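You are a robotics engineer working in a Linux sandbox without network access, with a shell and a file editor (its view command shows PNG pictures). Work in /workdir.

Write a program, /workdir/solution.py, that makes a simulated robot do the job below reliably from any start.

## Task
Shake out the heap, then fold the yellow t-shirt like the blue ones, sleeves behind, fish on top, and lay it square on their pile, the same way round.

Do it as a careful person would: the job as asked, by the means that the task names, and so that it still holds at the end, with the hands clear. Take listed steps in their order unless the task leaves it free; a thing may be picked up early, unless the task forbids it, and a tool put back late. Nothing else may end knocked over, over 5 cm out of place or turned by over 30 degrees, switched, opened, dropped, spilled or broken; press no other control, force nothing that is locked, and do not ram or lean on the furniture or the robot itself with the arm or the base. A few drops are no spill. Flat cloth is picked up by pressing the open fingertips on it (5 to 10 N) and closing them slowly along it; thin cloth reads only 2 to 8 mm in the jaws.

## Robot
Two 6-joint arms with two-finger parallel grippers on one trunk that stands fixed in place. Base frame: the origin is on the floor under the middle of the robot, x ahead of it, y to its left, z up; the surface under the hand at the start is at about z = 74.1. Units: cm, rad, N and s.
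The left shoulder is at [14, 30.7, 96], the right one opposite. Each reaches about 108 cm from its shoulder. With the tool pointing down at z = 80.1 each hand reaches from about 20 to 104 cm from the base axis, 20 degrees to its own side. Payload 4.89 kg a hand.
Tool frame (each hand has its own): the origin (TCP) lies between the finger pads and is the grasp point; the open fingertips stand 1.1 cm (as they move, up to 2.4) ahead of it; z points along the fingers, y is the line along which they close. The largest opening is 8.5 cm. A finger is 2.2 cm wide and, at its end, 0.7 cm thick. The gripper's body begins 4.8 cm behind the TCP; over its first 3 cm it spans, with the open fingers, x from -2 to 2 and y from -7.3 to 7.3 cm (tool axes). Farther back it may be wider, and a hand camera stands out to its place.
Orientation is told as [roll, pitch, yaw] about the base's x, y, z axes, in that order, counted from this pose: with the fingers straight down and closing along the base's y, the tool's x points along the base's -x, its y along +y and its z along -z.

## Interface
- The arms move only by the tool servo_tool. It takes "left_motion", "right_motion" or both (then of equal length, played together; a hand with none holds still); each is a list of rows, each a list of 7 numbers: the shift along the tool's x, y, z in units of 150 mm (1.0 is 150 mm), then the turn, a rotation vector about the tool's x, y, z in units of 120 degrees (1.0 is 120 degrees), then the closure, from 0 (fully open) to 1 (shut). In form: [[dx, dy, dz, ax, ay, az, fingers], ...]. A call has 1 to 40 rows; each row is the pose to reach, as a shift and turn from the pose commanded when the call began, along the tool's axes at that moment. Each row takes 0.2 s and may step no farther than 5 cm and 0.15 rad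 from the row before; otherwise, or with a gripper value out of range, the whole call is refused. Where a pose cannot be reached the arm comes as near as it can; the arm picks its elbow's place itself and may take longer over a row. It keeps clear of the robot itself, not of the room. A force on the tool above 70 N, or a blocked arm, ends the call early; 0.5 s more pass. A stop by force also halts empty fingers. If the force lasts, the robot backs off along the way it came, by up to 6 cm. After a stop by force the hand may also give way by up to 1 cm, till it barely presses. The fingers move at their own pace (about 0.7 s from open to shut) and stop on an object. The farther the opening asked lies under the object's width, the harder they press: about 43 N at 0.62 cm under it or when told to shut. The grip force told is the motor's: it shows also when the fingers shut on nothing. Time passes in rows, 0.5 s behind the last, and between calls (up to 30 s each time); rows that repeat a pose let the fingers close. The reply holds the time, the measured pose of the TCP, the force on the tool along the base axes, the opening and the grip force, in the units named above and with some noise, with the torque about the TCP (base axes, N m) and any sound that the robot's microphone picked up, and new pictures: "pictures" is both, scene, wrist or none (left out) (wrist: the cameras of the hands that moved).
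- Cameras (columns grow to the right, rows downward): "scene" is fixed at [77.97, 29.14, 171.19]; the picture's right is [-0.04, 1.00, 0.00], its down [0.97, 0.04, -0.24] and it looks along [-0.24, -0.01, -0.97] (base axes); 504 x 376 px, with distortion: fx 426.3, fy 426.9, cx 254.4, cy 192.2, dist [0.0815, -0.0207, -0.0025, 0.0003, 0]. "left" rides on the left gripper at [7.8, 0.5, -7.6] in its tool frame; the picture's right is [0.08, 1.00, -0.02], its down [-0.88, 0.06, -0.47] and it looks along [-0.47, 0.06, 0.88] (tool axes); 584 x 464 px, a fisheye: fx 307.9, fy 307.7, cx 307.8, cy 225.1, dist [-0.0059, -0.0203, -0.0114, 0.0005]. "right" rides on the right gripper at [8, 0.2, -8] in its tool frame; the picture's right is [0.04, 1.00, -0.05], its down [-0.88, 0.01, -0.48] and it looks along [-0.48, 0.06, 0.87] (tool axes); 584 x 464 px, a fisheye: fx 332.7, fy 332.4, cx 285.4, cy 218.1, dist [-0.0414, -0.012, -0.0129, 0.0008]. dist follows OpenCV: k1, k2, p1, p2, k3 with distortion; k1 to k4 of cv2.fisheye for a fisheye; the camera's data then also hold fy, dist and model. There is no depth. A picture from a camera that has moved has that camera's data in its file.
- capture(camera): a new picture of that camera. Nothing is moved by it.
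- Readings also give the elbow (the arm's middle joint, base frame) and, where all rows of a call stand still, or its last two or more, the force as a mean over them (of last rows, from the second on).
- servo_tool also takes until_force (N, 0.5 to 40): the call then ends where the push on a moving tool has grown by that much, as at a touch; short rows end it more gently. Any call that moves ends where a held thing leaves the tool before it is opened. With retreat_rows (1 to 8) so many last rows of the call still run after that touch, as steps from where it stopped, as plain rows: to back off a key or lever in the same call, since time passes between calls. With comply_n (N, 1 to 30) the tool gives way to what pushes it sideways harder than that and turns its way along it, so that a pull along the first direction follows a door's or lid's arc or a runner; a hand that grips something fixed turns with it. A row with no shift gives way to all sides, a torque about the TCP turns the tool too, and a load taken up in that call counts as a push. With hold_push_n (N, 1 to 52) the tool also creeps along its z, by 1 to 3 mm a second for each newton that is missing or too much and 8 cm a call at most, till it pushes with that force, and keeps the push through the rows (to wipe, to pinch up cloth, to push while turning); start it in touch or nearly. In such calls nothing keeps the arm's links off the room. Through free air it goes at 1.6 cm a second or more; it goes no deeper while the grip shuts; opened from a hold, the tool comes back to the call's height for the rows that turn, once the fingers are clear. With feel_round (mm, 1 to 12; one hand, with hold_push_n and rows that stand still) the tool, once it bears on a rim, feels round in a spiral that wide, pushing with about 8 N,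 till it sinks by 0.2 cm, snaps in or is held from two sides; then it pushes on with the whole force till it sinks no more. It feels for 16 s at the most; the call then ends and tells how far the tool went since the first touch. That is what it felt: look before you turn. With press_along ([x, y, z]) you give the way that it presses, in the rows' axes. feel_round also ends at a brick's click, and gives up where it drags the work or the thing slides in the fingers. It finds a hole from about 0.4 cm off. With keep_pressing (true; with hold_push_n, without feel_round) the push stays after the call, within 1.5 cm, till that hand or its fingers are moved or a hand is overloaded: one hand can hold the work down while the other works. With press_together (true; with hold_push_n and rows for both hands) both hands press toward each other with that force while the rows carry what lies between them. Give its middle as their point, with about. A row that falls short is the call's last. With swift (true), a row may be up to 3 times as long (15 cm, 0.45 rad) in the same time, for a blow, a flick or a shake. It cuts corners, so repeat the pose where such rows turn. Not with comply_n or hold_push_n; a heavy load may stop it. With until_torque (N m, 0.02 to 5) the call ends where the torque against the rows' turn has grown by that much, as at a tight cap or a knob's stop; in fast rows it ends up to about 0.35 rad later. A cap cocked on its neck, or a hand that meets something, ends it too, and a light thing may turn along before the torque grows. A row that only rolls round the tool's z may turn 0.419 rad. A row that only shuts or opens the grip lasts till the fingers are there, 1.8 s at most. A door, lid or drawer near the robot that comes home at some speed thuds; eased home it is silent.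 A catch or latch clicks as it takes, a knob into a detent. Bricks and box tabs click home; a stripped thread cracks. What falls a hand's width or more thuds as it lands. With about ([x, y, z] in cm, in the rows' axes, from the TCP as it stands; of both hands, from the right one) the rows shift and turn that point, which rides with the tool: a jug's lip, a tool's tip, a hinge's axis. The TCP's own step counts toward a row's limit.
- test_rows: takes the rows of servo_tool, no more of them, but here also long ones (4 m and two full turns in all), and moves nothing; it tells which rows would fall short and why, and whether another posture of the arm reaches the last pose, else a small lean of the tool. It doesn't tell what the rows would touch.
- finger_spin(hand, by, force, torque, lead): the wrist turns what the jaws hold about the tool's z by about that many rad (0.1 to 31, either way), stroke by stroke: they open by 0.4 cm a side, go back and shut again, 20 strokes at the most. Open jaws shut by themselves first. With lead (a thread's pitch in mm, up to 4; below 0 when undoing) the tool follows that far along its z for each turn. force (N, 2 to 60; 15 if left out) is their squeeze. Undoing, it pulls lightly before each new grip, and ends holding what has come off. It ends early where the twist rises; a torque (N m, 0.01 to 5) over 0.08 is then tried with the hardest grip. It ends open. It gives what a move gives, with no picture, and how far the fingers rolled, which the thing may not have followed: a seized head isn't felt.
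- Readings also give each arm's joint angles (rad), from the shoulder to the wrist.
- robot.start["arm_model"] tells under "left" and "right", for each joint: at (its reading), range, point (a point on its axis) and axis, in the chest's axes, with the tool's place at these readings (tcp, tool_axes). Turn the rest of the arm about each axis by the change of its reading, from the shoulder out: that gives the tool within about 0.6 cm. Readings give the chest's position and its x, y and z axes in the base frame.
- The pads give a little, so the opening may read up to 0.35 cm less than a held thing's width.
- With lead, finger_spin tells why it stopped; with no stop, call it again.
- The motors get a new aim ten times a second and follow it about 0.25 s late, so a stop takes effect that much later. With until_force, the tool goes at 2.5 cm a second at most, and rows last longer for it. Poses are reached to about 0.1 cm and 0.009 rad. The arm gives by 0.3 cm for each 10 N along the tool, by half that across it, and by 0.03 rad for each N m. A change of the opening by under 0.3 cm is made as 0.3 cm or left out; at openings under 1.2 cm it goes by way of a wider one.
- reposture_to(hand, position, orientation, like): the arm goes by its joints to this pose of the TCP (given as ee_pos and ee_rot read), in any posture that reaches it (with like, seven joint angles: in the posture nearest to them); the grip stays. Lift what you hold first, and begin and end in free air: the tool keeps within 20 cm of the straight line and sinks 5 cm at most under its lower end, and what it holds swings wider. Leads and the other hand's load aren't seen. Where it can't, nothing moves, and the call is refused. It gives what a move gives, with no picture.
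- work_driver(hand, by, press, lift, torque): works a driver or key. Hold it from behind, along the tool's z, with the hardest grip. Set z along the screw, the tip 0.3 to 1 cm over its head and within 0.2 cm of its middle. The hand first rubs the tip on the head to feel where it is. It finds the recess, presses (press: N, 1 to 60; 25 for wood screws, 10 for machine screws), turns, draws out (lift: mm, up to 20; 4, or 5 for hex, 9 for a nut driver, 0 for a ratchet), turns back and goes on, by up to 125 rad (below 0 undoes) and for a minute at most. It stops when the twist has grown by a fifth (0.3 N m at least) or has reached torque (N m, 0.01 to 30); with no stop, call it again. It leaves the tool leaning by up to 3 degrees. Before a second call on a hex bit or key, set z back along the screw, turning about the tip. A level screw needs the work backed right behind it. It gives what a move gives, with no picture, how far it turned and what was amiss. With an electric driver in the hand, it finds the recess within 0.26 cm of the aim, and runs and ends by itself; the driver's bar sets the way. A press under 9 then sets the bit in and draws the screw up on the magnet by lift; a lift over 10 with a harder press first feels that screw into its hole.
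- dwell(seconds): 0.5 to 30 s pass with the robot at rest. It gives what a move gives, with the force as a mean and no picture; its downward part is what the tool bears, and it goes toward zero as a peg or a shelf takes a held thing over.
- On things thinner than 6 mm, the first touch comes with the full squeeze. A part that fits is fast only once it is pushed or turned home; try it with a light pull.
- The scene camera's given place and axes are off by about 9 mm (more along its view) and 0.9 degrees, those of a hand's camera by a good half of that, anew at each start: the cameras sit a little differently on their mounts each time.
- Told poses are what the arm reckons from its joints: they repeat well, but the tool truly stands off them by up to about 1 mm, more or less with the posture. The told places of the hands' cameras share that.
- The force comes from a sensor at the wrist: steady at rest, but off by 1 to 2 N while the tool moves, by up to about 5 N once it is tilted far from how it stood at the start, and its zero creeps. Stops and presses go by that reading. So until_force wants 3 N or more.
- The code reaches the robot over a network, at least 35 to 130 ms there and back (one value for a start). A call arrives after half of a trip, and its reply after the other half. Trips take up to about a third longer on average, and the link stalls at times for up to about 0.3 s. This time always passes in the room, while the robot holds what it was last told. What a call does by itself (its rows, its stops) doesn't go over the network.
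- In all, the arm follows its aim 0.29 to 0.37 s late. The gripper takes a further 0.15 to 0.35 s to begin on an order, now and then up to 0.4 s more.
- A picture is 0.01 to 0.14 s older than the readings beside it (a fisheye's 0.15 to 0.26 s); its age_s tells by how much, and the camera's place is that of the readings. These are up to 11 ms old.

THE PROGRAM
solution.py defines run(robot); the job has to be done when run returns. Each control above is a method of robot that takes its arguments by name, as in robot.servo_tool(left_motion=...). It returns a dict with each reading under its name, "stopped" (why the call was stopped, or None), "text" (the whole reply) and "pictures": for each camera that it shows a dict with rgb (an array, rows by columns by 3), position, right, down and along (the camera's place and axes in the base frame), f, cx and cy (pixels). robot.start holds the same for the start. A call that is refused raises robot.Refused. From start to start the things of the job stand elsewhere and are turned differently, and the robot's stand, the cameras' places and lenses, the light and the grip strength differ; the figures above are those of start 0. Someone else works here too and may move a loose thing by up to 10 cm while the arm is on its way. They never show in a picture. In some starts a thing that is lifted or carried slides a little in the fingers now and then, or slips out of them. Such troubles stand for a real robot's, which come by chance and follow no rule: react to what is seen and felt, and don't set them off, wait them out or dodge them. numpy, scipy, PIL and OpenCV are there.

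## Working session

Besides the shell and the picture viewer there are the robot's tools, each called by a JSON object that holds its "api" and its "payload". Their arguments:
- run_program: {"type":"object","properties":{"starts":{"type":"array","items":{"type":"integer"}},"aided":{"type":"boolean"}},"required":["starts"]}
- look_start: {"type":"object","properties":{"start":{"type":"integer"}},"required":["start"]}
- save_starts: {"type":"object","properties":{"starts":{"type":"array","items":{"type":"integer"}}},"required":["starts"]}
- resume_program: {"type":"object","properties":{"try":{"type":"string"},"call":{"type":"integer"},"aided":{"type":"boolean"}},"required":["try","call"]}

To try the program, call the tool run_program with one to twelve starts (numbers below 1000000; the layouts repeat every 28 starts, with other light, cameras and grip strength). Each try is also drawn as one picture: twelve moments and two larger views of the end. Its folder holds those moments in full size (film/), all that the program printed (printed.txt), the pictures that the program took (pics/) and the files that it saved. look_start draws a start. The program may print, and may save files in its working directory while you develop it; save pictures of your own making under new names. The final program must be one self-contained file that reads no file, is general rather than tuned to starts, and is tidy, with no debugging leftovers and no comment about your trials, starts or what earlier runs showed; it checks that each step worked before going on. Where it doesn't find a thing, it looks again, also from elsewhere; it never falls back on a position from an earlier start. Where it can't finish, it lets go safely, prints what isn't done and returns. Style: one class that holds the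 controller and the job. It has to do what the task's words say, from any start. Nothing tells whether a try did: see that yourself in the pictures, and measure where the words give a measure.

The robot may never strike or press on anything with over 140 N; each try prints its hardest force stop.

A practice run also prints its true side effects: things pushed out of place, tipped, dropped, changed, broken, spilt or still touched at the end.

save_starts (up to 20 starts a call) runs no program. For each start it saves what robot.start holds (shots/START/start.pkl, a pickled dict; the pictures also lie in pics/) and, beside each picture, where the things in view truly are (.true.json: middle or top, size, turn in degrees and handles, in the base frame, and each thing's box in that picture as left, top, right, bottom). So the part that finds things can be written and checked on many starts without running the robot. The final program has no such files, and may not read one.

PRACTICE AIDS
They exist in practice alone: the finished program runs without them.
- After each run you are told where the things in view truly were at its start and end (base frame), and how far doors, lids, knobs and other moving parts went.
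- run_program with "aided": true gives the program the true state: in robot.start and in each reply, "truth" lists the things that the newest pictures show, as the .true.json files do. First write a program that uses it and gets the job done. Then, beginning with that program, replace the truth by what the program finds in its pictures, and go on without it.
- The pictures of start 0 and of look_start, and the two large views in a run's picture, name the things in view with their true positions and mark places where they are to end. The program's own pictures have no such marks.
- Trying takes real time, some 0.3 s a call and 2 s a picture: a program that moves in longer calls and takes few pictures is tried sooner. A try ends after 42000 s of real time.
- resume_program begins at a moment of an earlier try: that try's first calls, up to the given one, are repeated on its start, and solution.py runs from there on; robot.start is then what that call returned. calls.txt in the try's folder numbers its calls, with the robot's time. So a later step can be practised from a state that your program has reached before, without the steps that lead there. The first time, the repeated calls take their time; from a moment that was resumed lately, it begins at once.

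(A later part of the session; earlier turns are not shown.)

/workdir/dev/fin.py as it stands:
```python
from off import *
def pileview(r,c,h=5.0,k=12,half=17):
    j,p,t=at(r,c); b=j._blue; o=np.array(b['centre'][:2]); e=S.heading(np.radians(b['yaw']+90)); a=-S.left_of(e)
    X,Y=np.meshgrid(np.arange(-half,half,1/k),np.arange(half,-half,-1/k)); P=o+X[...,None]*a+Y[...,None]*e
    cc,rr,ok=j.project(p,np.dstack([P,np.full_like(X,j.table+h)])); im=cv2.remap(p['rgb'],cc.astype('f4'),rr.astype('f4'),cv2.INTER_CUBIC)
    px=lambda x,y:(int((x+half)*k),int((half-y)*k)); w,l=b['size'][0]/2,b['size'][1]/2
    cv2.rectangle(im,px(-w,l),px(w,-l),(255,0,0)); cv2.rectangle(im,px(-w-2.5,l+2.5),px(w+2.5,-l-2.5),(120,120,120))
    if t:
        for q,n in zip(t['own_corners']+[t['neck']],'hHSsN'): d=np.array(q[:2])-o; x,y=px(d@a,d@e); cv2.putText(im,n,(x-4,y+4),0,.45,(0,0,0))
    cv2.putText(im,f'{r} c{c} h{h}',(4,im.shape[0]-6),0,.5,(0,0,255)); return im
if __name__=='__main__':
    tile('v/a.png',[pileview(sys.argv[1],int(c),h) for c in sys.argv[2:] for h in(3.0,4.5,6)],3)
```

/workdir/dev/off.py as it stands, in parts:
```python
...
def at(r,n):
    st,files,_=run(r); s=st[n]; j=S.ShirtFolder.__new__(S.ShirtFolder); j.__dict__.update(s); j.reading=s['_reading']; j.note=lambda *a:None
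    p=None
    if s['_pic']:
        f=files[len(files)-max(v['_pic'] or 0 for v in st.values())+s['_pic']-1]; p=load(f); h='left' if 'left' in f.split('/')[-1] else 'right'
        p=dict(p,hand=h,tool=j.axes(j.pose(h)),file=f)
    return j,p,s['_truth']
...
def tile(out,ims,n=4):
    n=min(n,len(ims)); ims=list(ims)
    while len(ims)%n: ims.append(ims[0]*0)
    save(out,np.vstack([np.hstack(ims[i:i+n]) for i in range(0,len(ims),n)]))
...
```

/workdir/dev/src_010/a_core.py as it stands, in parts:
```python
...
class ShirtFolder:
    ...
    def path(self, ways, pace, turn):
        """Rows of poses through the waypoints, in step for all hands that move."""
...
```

View /workdir/v/b.png

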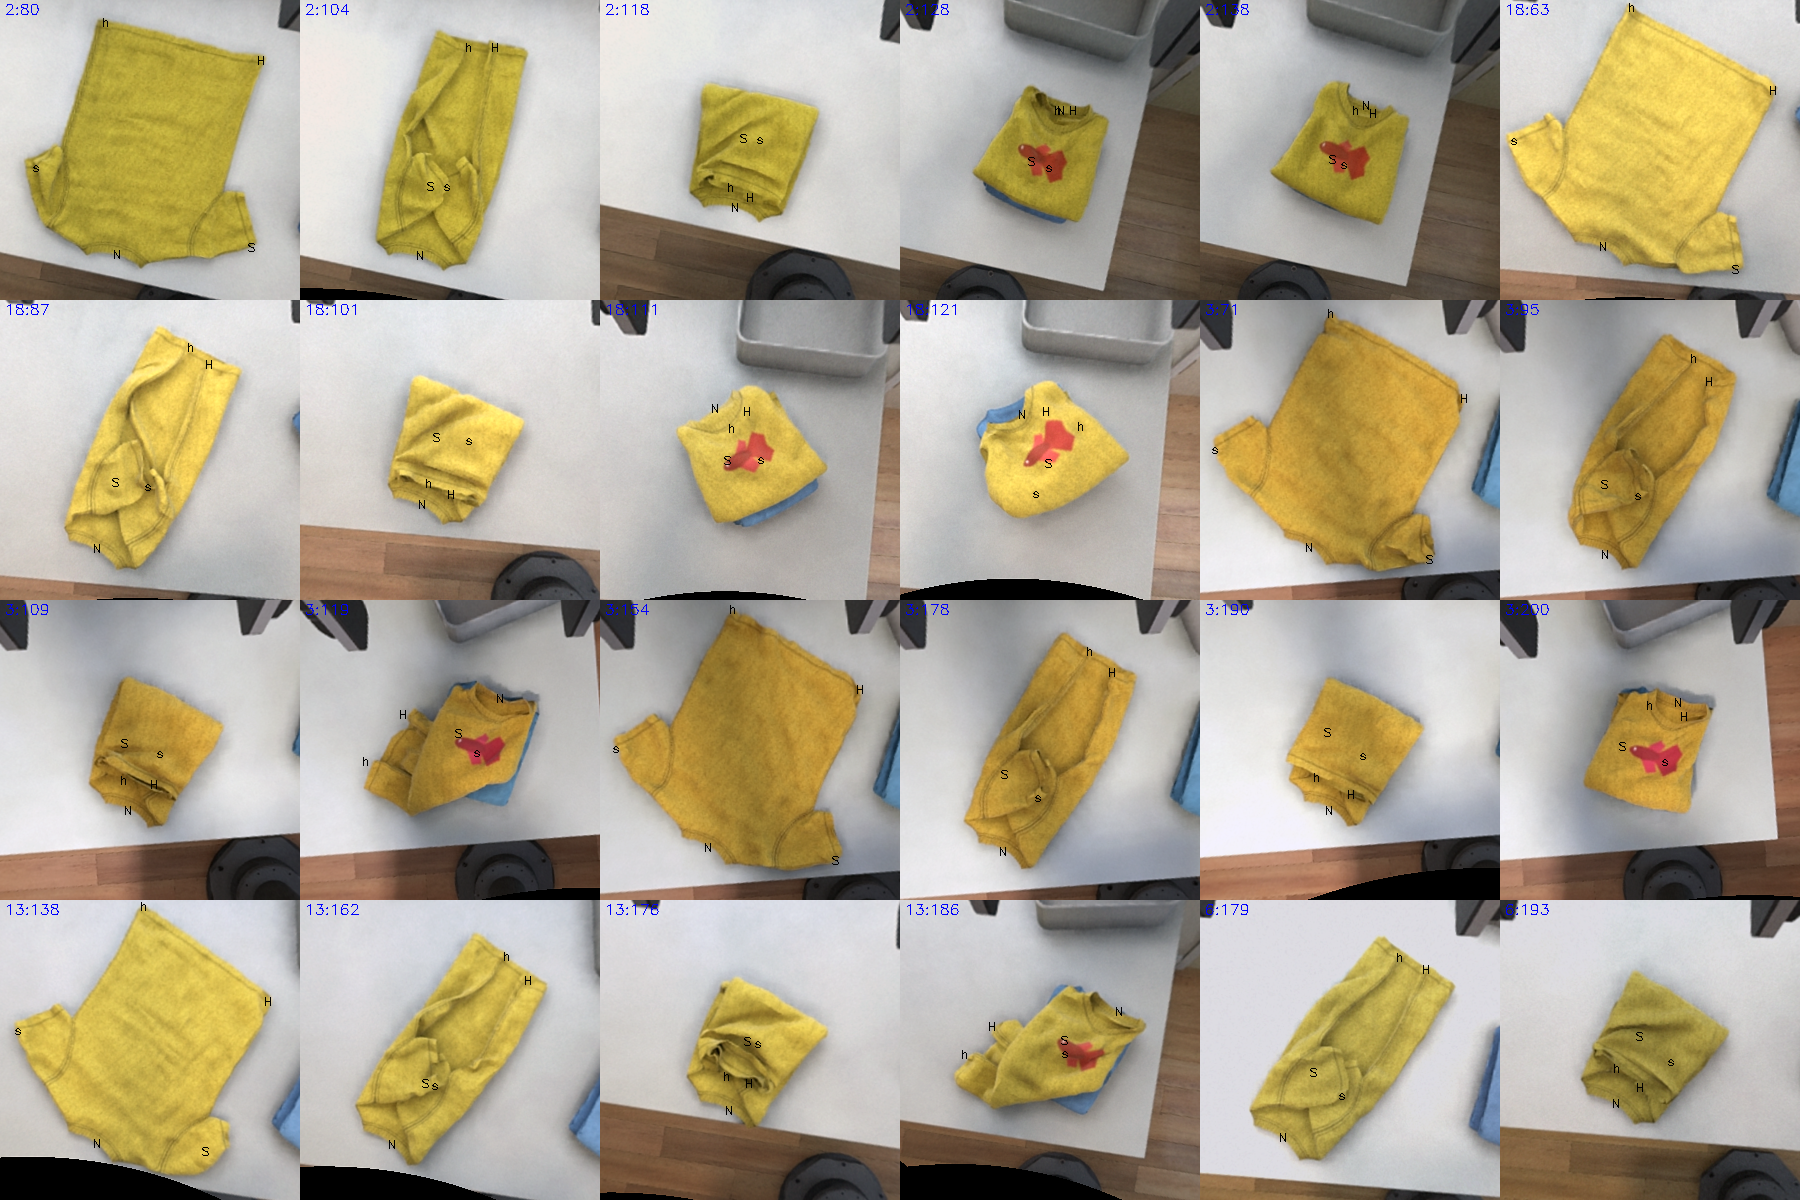

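View /workdir/v/a.png

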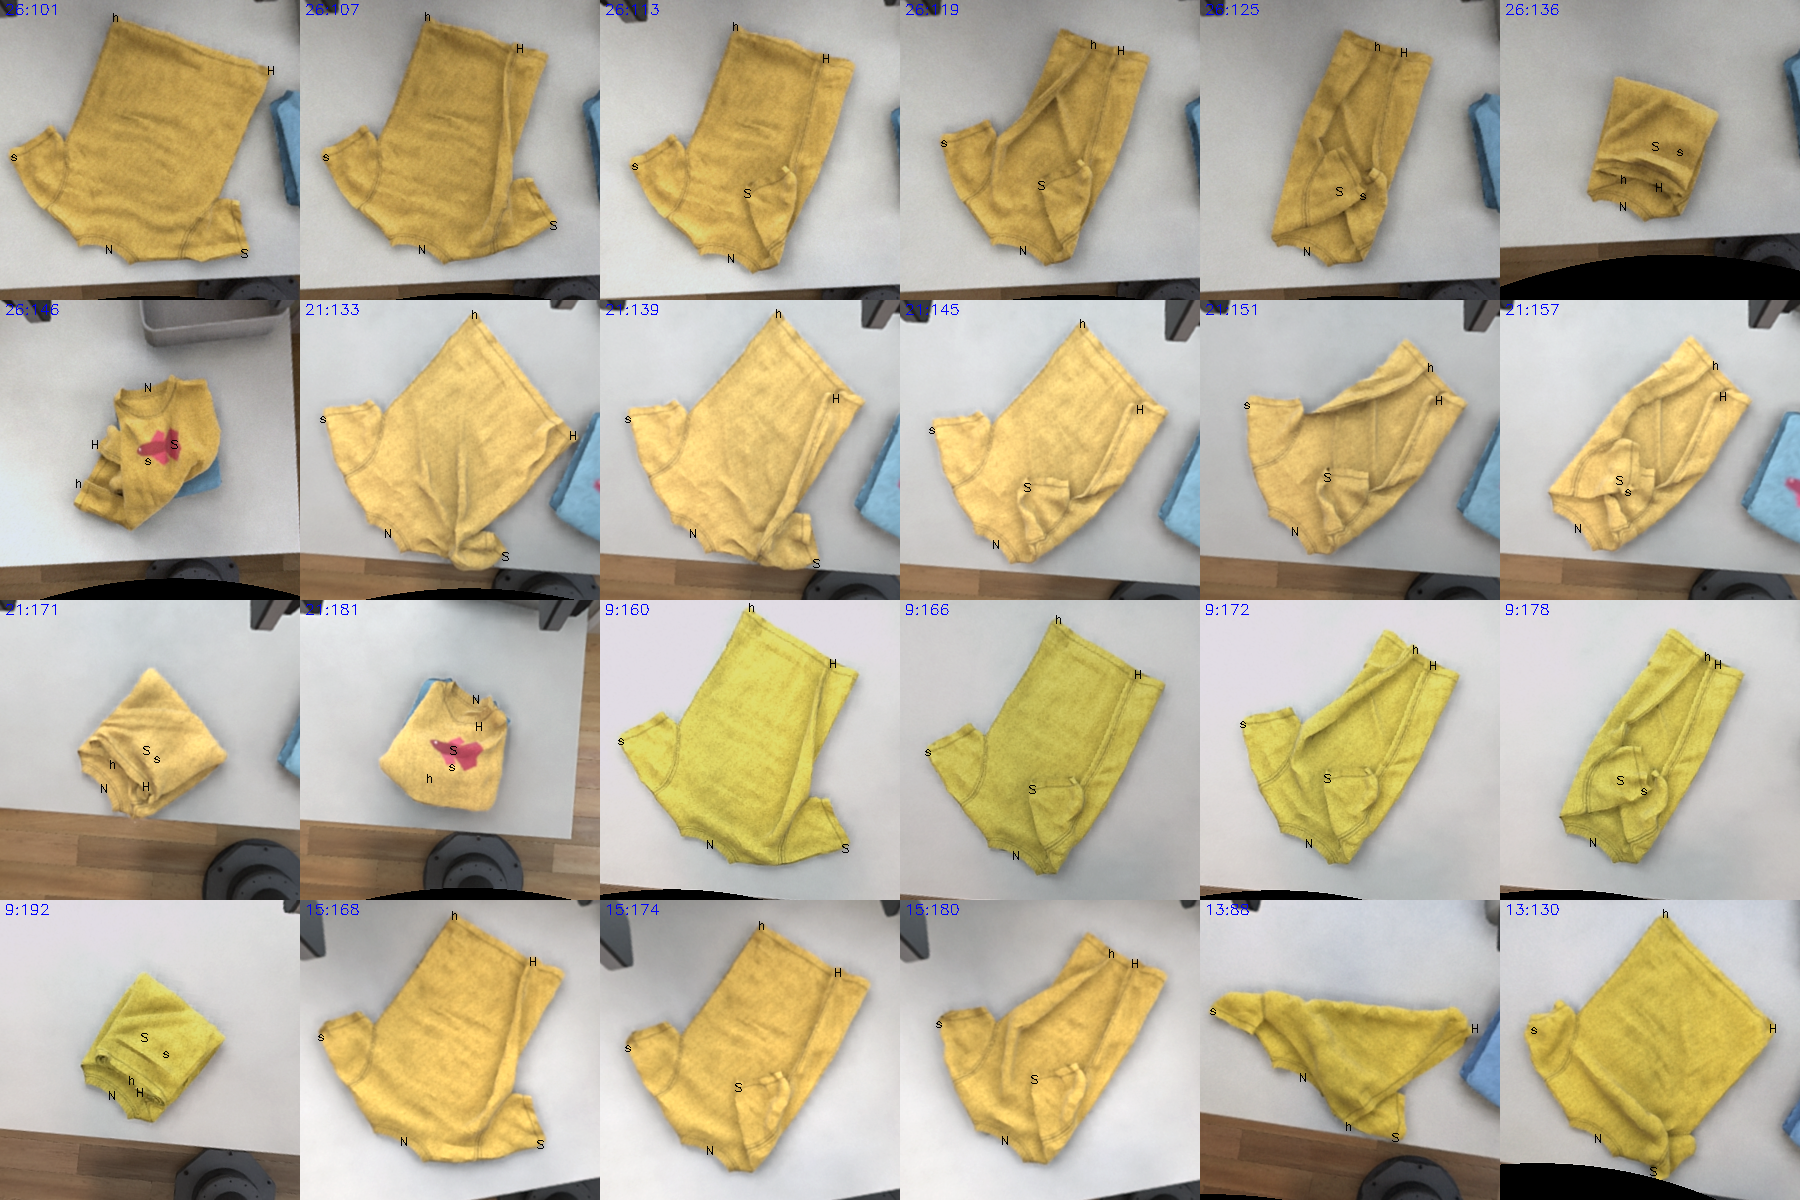

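View /workdir/runs/010_start2/film.png

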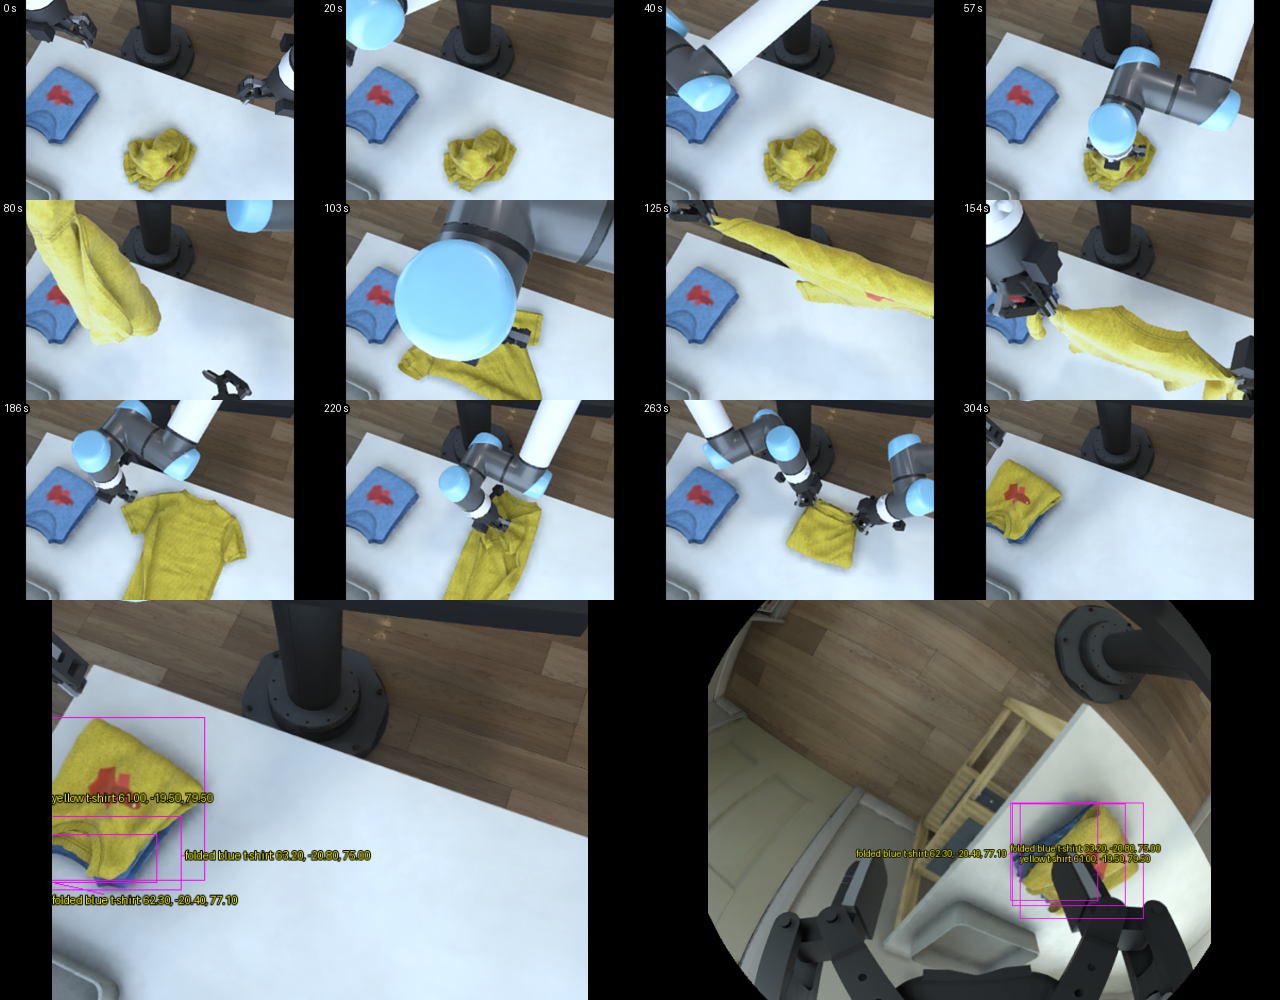

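```bash
cd /workdir && ls runs/010_start2/film; grep -h STACKED runs/010_start*/log.txt | sed 's/.*\} \([0-9.]*\) {/\1 {/' | cut -c1-600; for s in 2 3 13 18 21 26 6 9; do echo == $s; grep -E "^\[[0-9]+\] (pinch<(lay_on|fold_hem)|fold_hem|lay_on_pile)" runs/010_start$s/log.txt | grep -v "gap [4-6]" | cut -c1-170; done
```

```text
00_0s.png
01_20s.png
02_40s.png
03_57s.png
04_80s.png
05_103s.png
06_125s.png
07_154s.png
08_186s.png
09_220s.png
10_263s.png
11_304s.png
10.60741953282805 {'name': 'yellow t-shirt', 'centre': [65.5, 0.9, 78.1], 'corners': [[55.7, 12.0, 75.9], [71.7, -17.2, 78.8], [78.9, -3.1, 78.4], [62.6, 19.6, 74.7]], 'top_z': 81.3, 'own_corners': [[66.1, 16.7, 74.8], [71.3, 11.6, 74.6], [68.7, -2.0, 78.7], [66.3, -2.2, 77.7]], 'lies_open': 0.34, 'neck': [74.0, -12.0, 78.9]}
2.953332856911924 {'name': 'yellow t-shirt', 'centre': [75.8, 0.1, 79.2], 'corners': [[64.0, 6.3, 77.9], [73.1, -13.7, 80.6], [89.1, -1.2, 77.9], [81.6, 13.2, 77.9]], 'top_z': 81.8, 'own_corners': [[81.2, 3.4, 79.1], [84.5, 0.5, 78.9], [75.3, 4.0, 80.1], [75.5, -2.3, 79.1]], 'lies_open': 0.29, 'neck': [85.1, 6.5, 76.6]}
2.6461827353628813 {'name': 'yellow t-shirt', 'centre': [73.2, -3.0, 79.9], 'corners': [[62.5, 3.5, 79.9], [72.5, -16.2, 81.3], [86.4, -2.1, 79.7], [76.2, 9.9, 78.0]], 'top_z': 82.7, 'own_corners': [[79.2, -8.4, 78.2], [82.0, -1.9, 79.5], [72.3, -2.5, 80.3], [66.7, -0.2, 79.9]], 'lies_open': 0.27, 'neck': [81.4, 2.5, 78.2]}
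1.8134863720661816 {'name': 'yellow t-shirt', 'centre': [61.9, -19.9, 79.4], 'corners': [[49.9, -26.0, 79.3], [69.0, -31.1, 78.3], [74.1, -16.9, 78.4], [58.9, -6.8, 79.4]], 'top_z': 82.6, 'own_corners': [[70.7, -22.3, 79.6], [70.7, -25.1, 79.4], [61.2, -17.5, 79.2], [60.1, -20.8, 79.6]], 'lies_open': 0.26, 'neck': [70.6, -22.9, 80.1]}
0.5900960304020266 {'name': 'yellow t-shirt', 'centre': [61.0, -19.5, 79.5], 'corners': [[48.7, -25.9, 79.9], [68.0, -30.6, 80.1], [74.2, -16.5, 79.5], [58.2, -6.0, 79.2]], 'top_z': 81.8, 'own_corners': [[69.9, -21.5, 79.0], [69.2, -24.6, 79.2], [60.7, -17.1, 79.2], [59.8, -19.5, 79.2]], 'lies_open': 0.27, 'neck': [70.8, -23.3, 78.3]}
2.5866211566228703 {'name': 'yellow t-shirt', 'centre': [59.1, 10.8, 79.0], 'corners': [[49.0, 4.2, 76.8], [65.7, 0.6, 78.6], [72.9, 13.7, 78.0], [57.2, 23.6, 77.8]], 'top_z': 82.2, 'own_corners': [[55.1, 14.8, 79.9], [64.8, 5.7, 78.1], [60.4, 10.4, 78.4], [57.4, 10.5, 79.5]], 'lies_open': 0.27, 'neck': [69.9, 6.2, 77.4]}
12.429459364212903 {'name': 'yellow t-shirt', 'centre': [62.0, 14.3, 79.3], 'corners': [[47.7, 18.9, 76.6], [75.8, 4.0, 79.7], [75.1, 19.8, 80.5], [52.9, 30.3, 75.8]], 'top_z': 83.2, 'own_corners': [[57.7, 28.2, 76.2], [65.0, 25.2, 75.7], [64.9, 10.2, 78.9], [62.0, 15.1, 79.7]], 'lies_open': 0.36, 'neck': [75.6, 15.4, 79.0]}
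10.448936152446272 {'name': 'yellow t-shirt', 'centre': [60.5, 15.8, 77.7], 'corners': [[48.3, 24.8, 75.6], [57.3, 4.4, 78.2], [70.9, 0.9, 77.9], [56.1, 33.8, 73.4]], 'top_z': 81.5, 'own_corners': [[59.4, 32.2, 75.0], [68.2, 25.2, 75.5], [64.6, 14.9, 78.4], [61.0, 11.2, 78.0]], 'lies_open': 0.36, 'neck': [71.1, 7.2, 80.0]}
0.5809682799750853 {'name': 'yellow t-shirt', 'centre': [61.8, 10.8, 79.1], 'corners': [[50.8, 3.9, 78.5], [70.2, -0.5, 80.0], [73.3, 16.2, 78.1], [55.9, 22.7, 79.1]], 'top_z': 82.4, 'own_corners': [[70.9, 10.7, 78.7], [69.0, 4.2, 78.6], [63.4, 15.6, 79.0], [60.6, 7.7, 78.9]], 'lies_open': 0.25, 'neck': [71.6, 5.3, 80.7]}
== 2
[106] pinch<fold_hem rows=13 t=234.0 real=1799 | l [91.9, 21.8, 78.1] Fz 0.8 gap 0.36 | r [89.1, 7.4, 78.1] Fz -0.6 gap 0.32 
[107] fold_hem<fold_and_stack rows=11 t=237.0 real=1846 | l [59.3, 31.5, 78.5] Fz 2.4 gap 0.36 | r [55.2, 17.5, 78.6] Fz 0.1 gap 0.32 
[120] pinch<lay_on_pile rows=13 t=262.6 real=1997 | l [60.0, 31.8, 78.3] Fz 0.3 gap 0.53 | r [55.8, 16.5, 78.2] Fz -0.9 gap 0.67 
[121] lay_on_pile<fold_and_stack rows=26 t=268.6 real=2142 | l [70.9, -15.0, 82.2] Fz 1.0 gap 0.53 | r [64.8, -30.1, 82.3] Fz 1.3 gap 0.67 
[130] pinch<lay_on_pile rows=13 t=287.4 real=2249 | l [70.3, -15.4, 82.4] Fz 0.3 gap 0.71 | r [63.8, -29.6, 82.4] Fz -1.6 gap 0.67 
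[131] lay_on_pile<fold_and_stack rows=18 t=292.7 real=2375 | l [70.2, -14.9, 82.4] Fz 1.0 gap 0.53 | r [64.1, -29.6, 82.4] Fz -1.2 gap 0.63 
== 3
[97] pinch<fold_hem rows=13 t=227.8 real=1793 | l [84.9, 42.1, 77.3] Fz -0.1 gap 0.39 | r [77.4, 29.3, 77.4] Fz -0.2 gap 0.43 
[98] fold_hem<fold_and_stack rows=10 t=230.6 real=1843 | l [55.0, 58.5, 77.7] Fz 1.2 gap 0.39 | r [47.8, 44.8, 77.5] Fz 0.9 gap 0.43 
[111] pinch<lay_on_pile rows=13 t=256.9 real=2016 | l [54.7, 58.4, 77.4] Fz 0.8 gap 0.39 | r [48.0, 44.9, 77.4] Fz -0.2 gap 0.66 
[112] lay_on_pile<fold_and_stack rows=25 t=262.8 real=2122 | l [71.5, 15.9, 81.4] Fz 1.1 gap 0.43 | r [66.5, 1.3, 81.4] Fz 0.3 gap 0.66 
[180] pinch<fold_hem rows=13 t=435.9 real=3464 | l [85.0, 42.7, 77.4] Fz 0.0 gap 0.39 | r [77.3, 29.9, 77.3] Fz -0.4 gap 0.43 
[181] fold_hem<fold_and_stack rows=10 t=439.6 real=3560 | l [55.3, 58.8, 77.7] Fz 1.3 gap 0.39 | r [48.2, 45.5, 77.6] Fz 1.1 gap 0.43 
[192] pinch<lay_on_pile rows=13 t=466.6 real=3833 | l [56.4, 59.2, 77.3] Fz 0.6 gap 0.7 | r [48.7, 46.4, 77.4] Fz -0.3 gap 0.59 
[193] lay_on_pile<fold_and_stack rows=24 t=472.3 real=4009 | l [71.0, 15.9, 81.6] Fz 1.4 gap 0.7 | r [66.2, 1.4, 81.8] Fz 0.6 gap 0.59 
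== 13
[164] pinch<fold_hem rows=13 t=403.5 real=3605 | l [96.6, 26.7, 77.6] Fz -0.6 gap 0.35 | r [88.4, 14.3, 77.7] Fz -0.3 gap 0.23 
[165] fold_hem<fold_and_stack rows=10 t=407.1 real=3702 | l [69.8, 46.4, 77.6] Fz 0.3 gap 0.35 | r [61.1, 34.1, 78.0] Fz 0.0 gap 0.23 
[178] pinch<lay_on_pile rows=13 t=434.5 real=3867 | l [66.1, 49.4, 77.7] Fz -0.2 gap 0.39 | r [58.6, 36.6, 77.6] Fz -0.1 gap 0.43 
[179] lay_on_pile<fold_and_stack rows=26 t=440.4 real=4028 | l [76.8, -0.7, 81.8] Fz -0.1 gap 0.39 | r [68.9, -13.9, 82.0] Fz 0.2 gap 0.43 
== 18
[89] pinch<fold_hem rows=13 t=202.4 real=1546 | l [94.6, 36.1, 78.0] Fz -0.4 gap 0.19 | r [87.3, 22.3, 77.8] Fz 0.3 gap 0.42 
[90] fold_hem<fold_and_stack rows=11 t=205.6 real=1604 | l [62.8, 51.4, 78.1] Fz 0.3 gap 0.23 | r [56.1, 37.2, 77.8] Fz 1.9 gap 0.42 
[103] pinch<lay_on_pile rows=13 t=233.6 real=1722 | l [62.2, 51.9, 78.0] Fz 0.0 gap 0.3 | r [56.5, 37.0, 78.0] Fz -0.2 gap 0.46 
[104] lay_on_pile<fold_and_stack rows=28 t=240.2 real=1845 | l [77.3, 9.1, 82.3] Fz 0.7 gap 0.3 | r [85.0, -5.4, 82.0] Fz 0.2 gap 0.46 
[113] pinch<lay_on_pile rows=13 t=259.7 real=2025 | l [77.5, 10.3, 82.1] Fz 0.0 gap 0.19 | r [84.8, -5.1, 82.1] Fz -0.6 gap 0.23 
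[114] lay_on_pile<fold_and_stack rows=18 t=265.0 real=2133 | l [76.2, 9.0, 82.2] Fz -0.2 gap 0.19 | r [84.4, -6.2, 82.1] Fz -0.4 gap 0.23 
== 21
[159] pinch<fold_hem rows=13 t=369.2 real=3438 | l [85.7, 33.8, 77.3] Fz 0.2 gap 0.35 | r [75.1, 23.9, 77.2] Fz 0.9 gap 0.33 
[160] fold_hem<fold_and_stack rows=10 t=372.1 real=3515 | l [61.2, 55.8, 77.7] Fz -0.1 gap 0.33 | r [51.4, 45.0, 77.6] Fz 1.6 gap 0.33 
[173] pinch<lay_on_pile rows=13 t=400.8 real=3700 | l [61.2, 57.0, 77.3] Fz 0.0 gap 0.24 | r [49.4, 46.2, 77.3] Fz 1.4 gap 0.64 
[174] lay_on_pile<fold_and_stack rows=23 t=406.2 real=3876 | l [70.8, 16.1, 81.5] Fz -0.3 gap 0.24 | r [63.7, 1.6, 81.3] Fz 2.9 gap 0.64 
[183] pinch<lay_on_pile rows=13 t=426.2 real=4044 | l [68.4, 15.7, 81.5] Fz -0.2 gap 0.59 | r [62.7, 1.5, 81.5] Fz 0.2 gap 0.53 
[184] lay_on_pile<fold_and_stack rows=18 t=430.6 real=4194 | l [70.4, 16.0, 81.4] Fz -0.5 gap 0.59 | r [63.4, 2.0, 81.4] Fz 1.7 gap 0.53 
== 26
[127] pinch<fold_hem rows=13 t=290.0 real=2456 | l [85.0, 44.7, 78.9] Fz 0.3 gap 0.43 | r [80.2, 30.4, 78.8] Fz 2.1 gap 0.31 
[128] fold_hem<fold_and_stack rows=11 t=292.9 real=2493 | l [56.3, 55.4, 81.9] Fz 0.7 gap 0.43 | r [50.7, 41.3, 81.3] Fz 3.3 gap 0.31 STOP stopped in row 11 (left hand): 
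[138] pinch<lay_on_pile rows=13 t=317.6 real=2626 | l [53.1, 56.0, 78.9] Fz 0.8 gap 0.39 | r [48.8, 41.6, 78.8] Fz 1.1 gap 0.39 
[139] lay_on_pile<fold_and_stack rows=26 t=323.6 real=2758 | l [70.3, 20.1, 83.2] Fz 1.6 gap 0.39 | r [73.5, 5.0, 83.2] Fz 0.9 gap 0.39 
== 6
[181] pinch<fold_hem rows=13 t=423.5 real=3951 | l [89.6, 32.0, 78.9] Fz -0.5 gap 0.31 | r [81.6, 19.8, 78.8] Fz -0.6 gap 0.45 
[182] fold_hem<fold_and_stack rows=11 t=426.5 real=4019 | l [62.6, 52.7, 79.4] Fz -1.2 gap 0.36 | r [53.9, 41.1, 79.3] Fz -0.4 gap 0.45 
[195] pinch<lay_on_pile rows=13 t=453.7 real=4157 | l [61.4, 53.8, 79.0] Fz -0.5 gap 0.39 | r [53.0, 41.4, 78.8] Fz -0.7 gap 0.45 
[196] lay_on_pile<fold_and_stack rows=28 t=460.1 real=4332 | l [72.3, 9.6, 83.3] Fz -0.1 gap 0.39 | r [68.4, -5.4, 83.2] Fz 0.0 gap 0.45 
== 9
[180] pinch<fold_hem rows=13 t=441.8 real=3943 | l [92.4, 24.6, 79.1] Fz 0.1 gap 0.32 | r [85.1, 12.1, 79.0] Fz 1.0 gap 0.32 
[181] fold_hem<fold_and_stack rows=11 t=445.6 real=4044 | l [62.6, 41.9, 79.2] Fz 1.7 gap 0.32 | r [55.7, 29.2, 79.4] Fz 0.2 gap 0.28 
[194] pinch<lay_on_pile rows=13 t=474.6 real=4221 | l [61.9, 42.8, 79.1] Fz 0.2 gap 0.44 | r [52.9, 30.6, 79.1] Fz 0.4 gap 0.32 
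```

```bash
cd /workdir && grep "pic#" runs/009_start8/log.txt | cut -c1-40 | tail -16; python3 - <<'E'
import sys; sys.path.insert(0,'dev')
from off import *
tile('v/a.png',[at('009_start8',c)[1]['rgb'] for c in(38,40,45,49,51,54)],3)
E
python3 - <<'E'
import sys; sys.path.insert(0,'/workdir/dev')
from fin import *
tile('v/b.png',[pileview(f'010_start{s}',c,5.5) for s,c in((2,128),(2,138),(3,200),(18,111),(21,181),(18,121))],3)
E
```

```text
[28] pic#14 left side_fold<dev ([[86.0, 
[30] pic#15 right side_fold<dev ([[84.4,
[32] pic#16 right side_fold<dev ([[85.3,
[34] pic#17 left find_cloth<dev ([[85.3,
[38] pic#18 left dev<run ([[84.4, 33.6, 
[40] pic#19 left dev<run ([[51.8, 39.9, 
[43] pic#20 left find_cloth<dev ([[51.3,
[45] pic#21 right dev<run ([[51.3, 40.5,
[49] pic#22 left dev<run ([[53.3, 40.6, 
[51] pic#23 left dev<run ([[63.4, 38.2, 
[52] pic#24 right dev<run ([[63.4, 38.2,
[54] pic#25 left dev<run ([[69.4, 3.4, 8
[57] pic#26 left find_cloth<dev ([[72.6,
[59] pic#27 left find_cloth<dev ([[72.6,
[61] pic#28 left find_cloth<dev ([[72.6,
[63] pic#29 left dev<run ([[72.6, 3.8, 7
```

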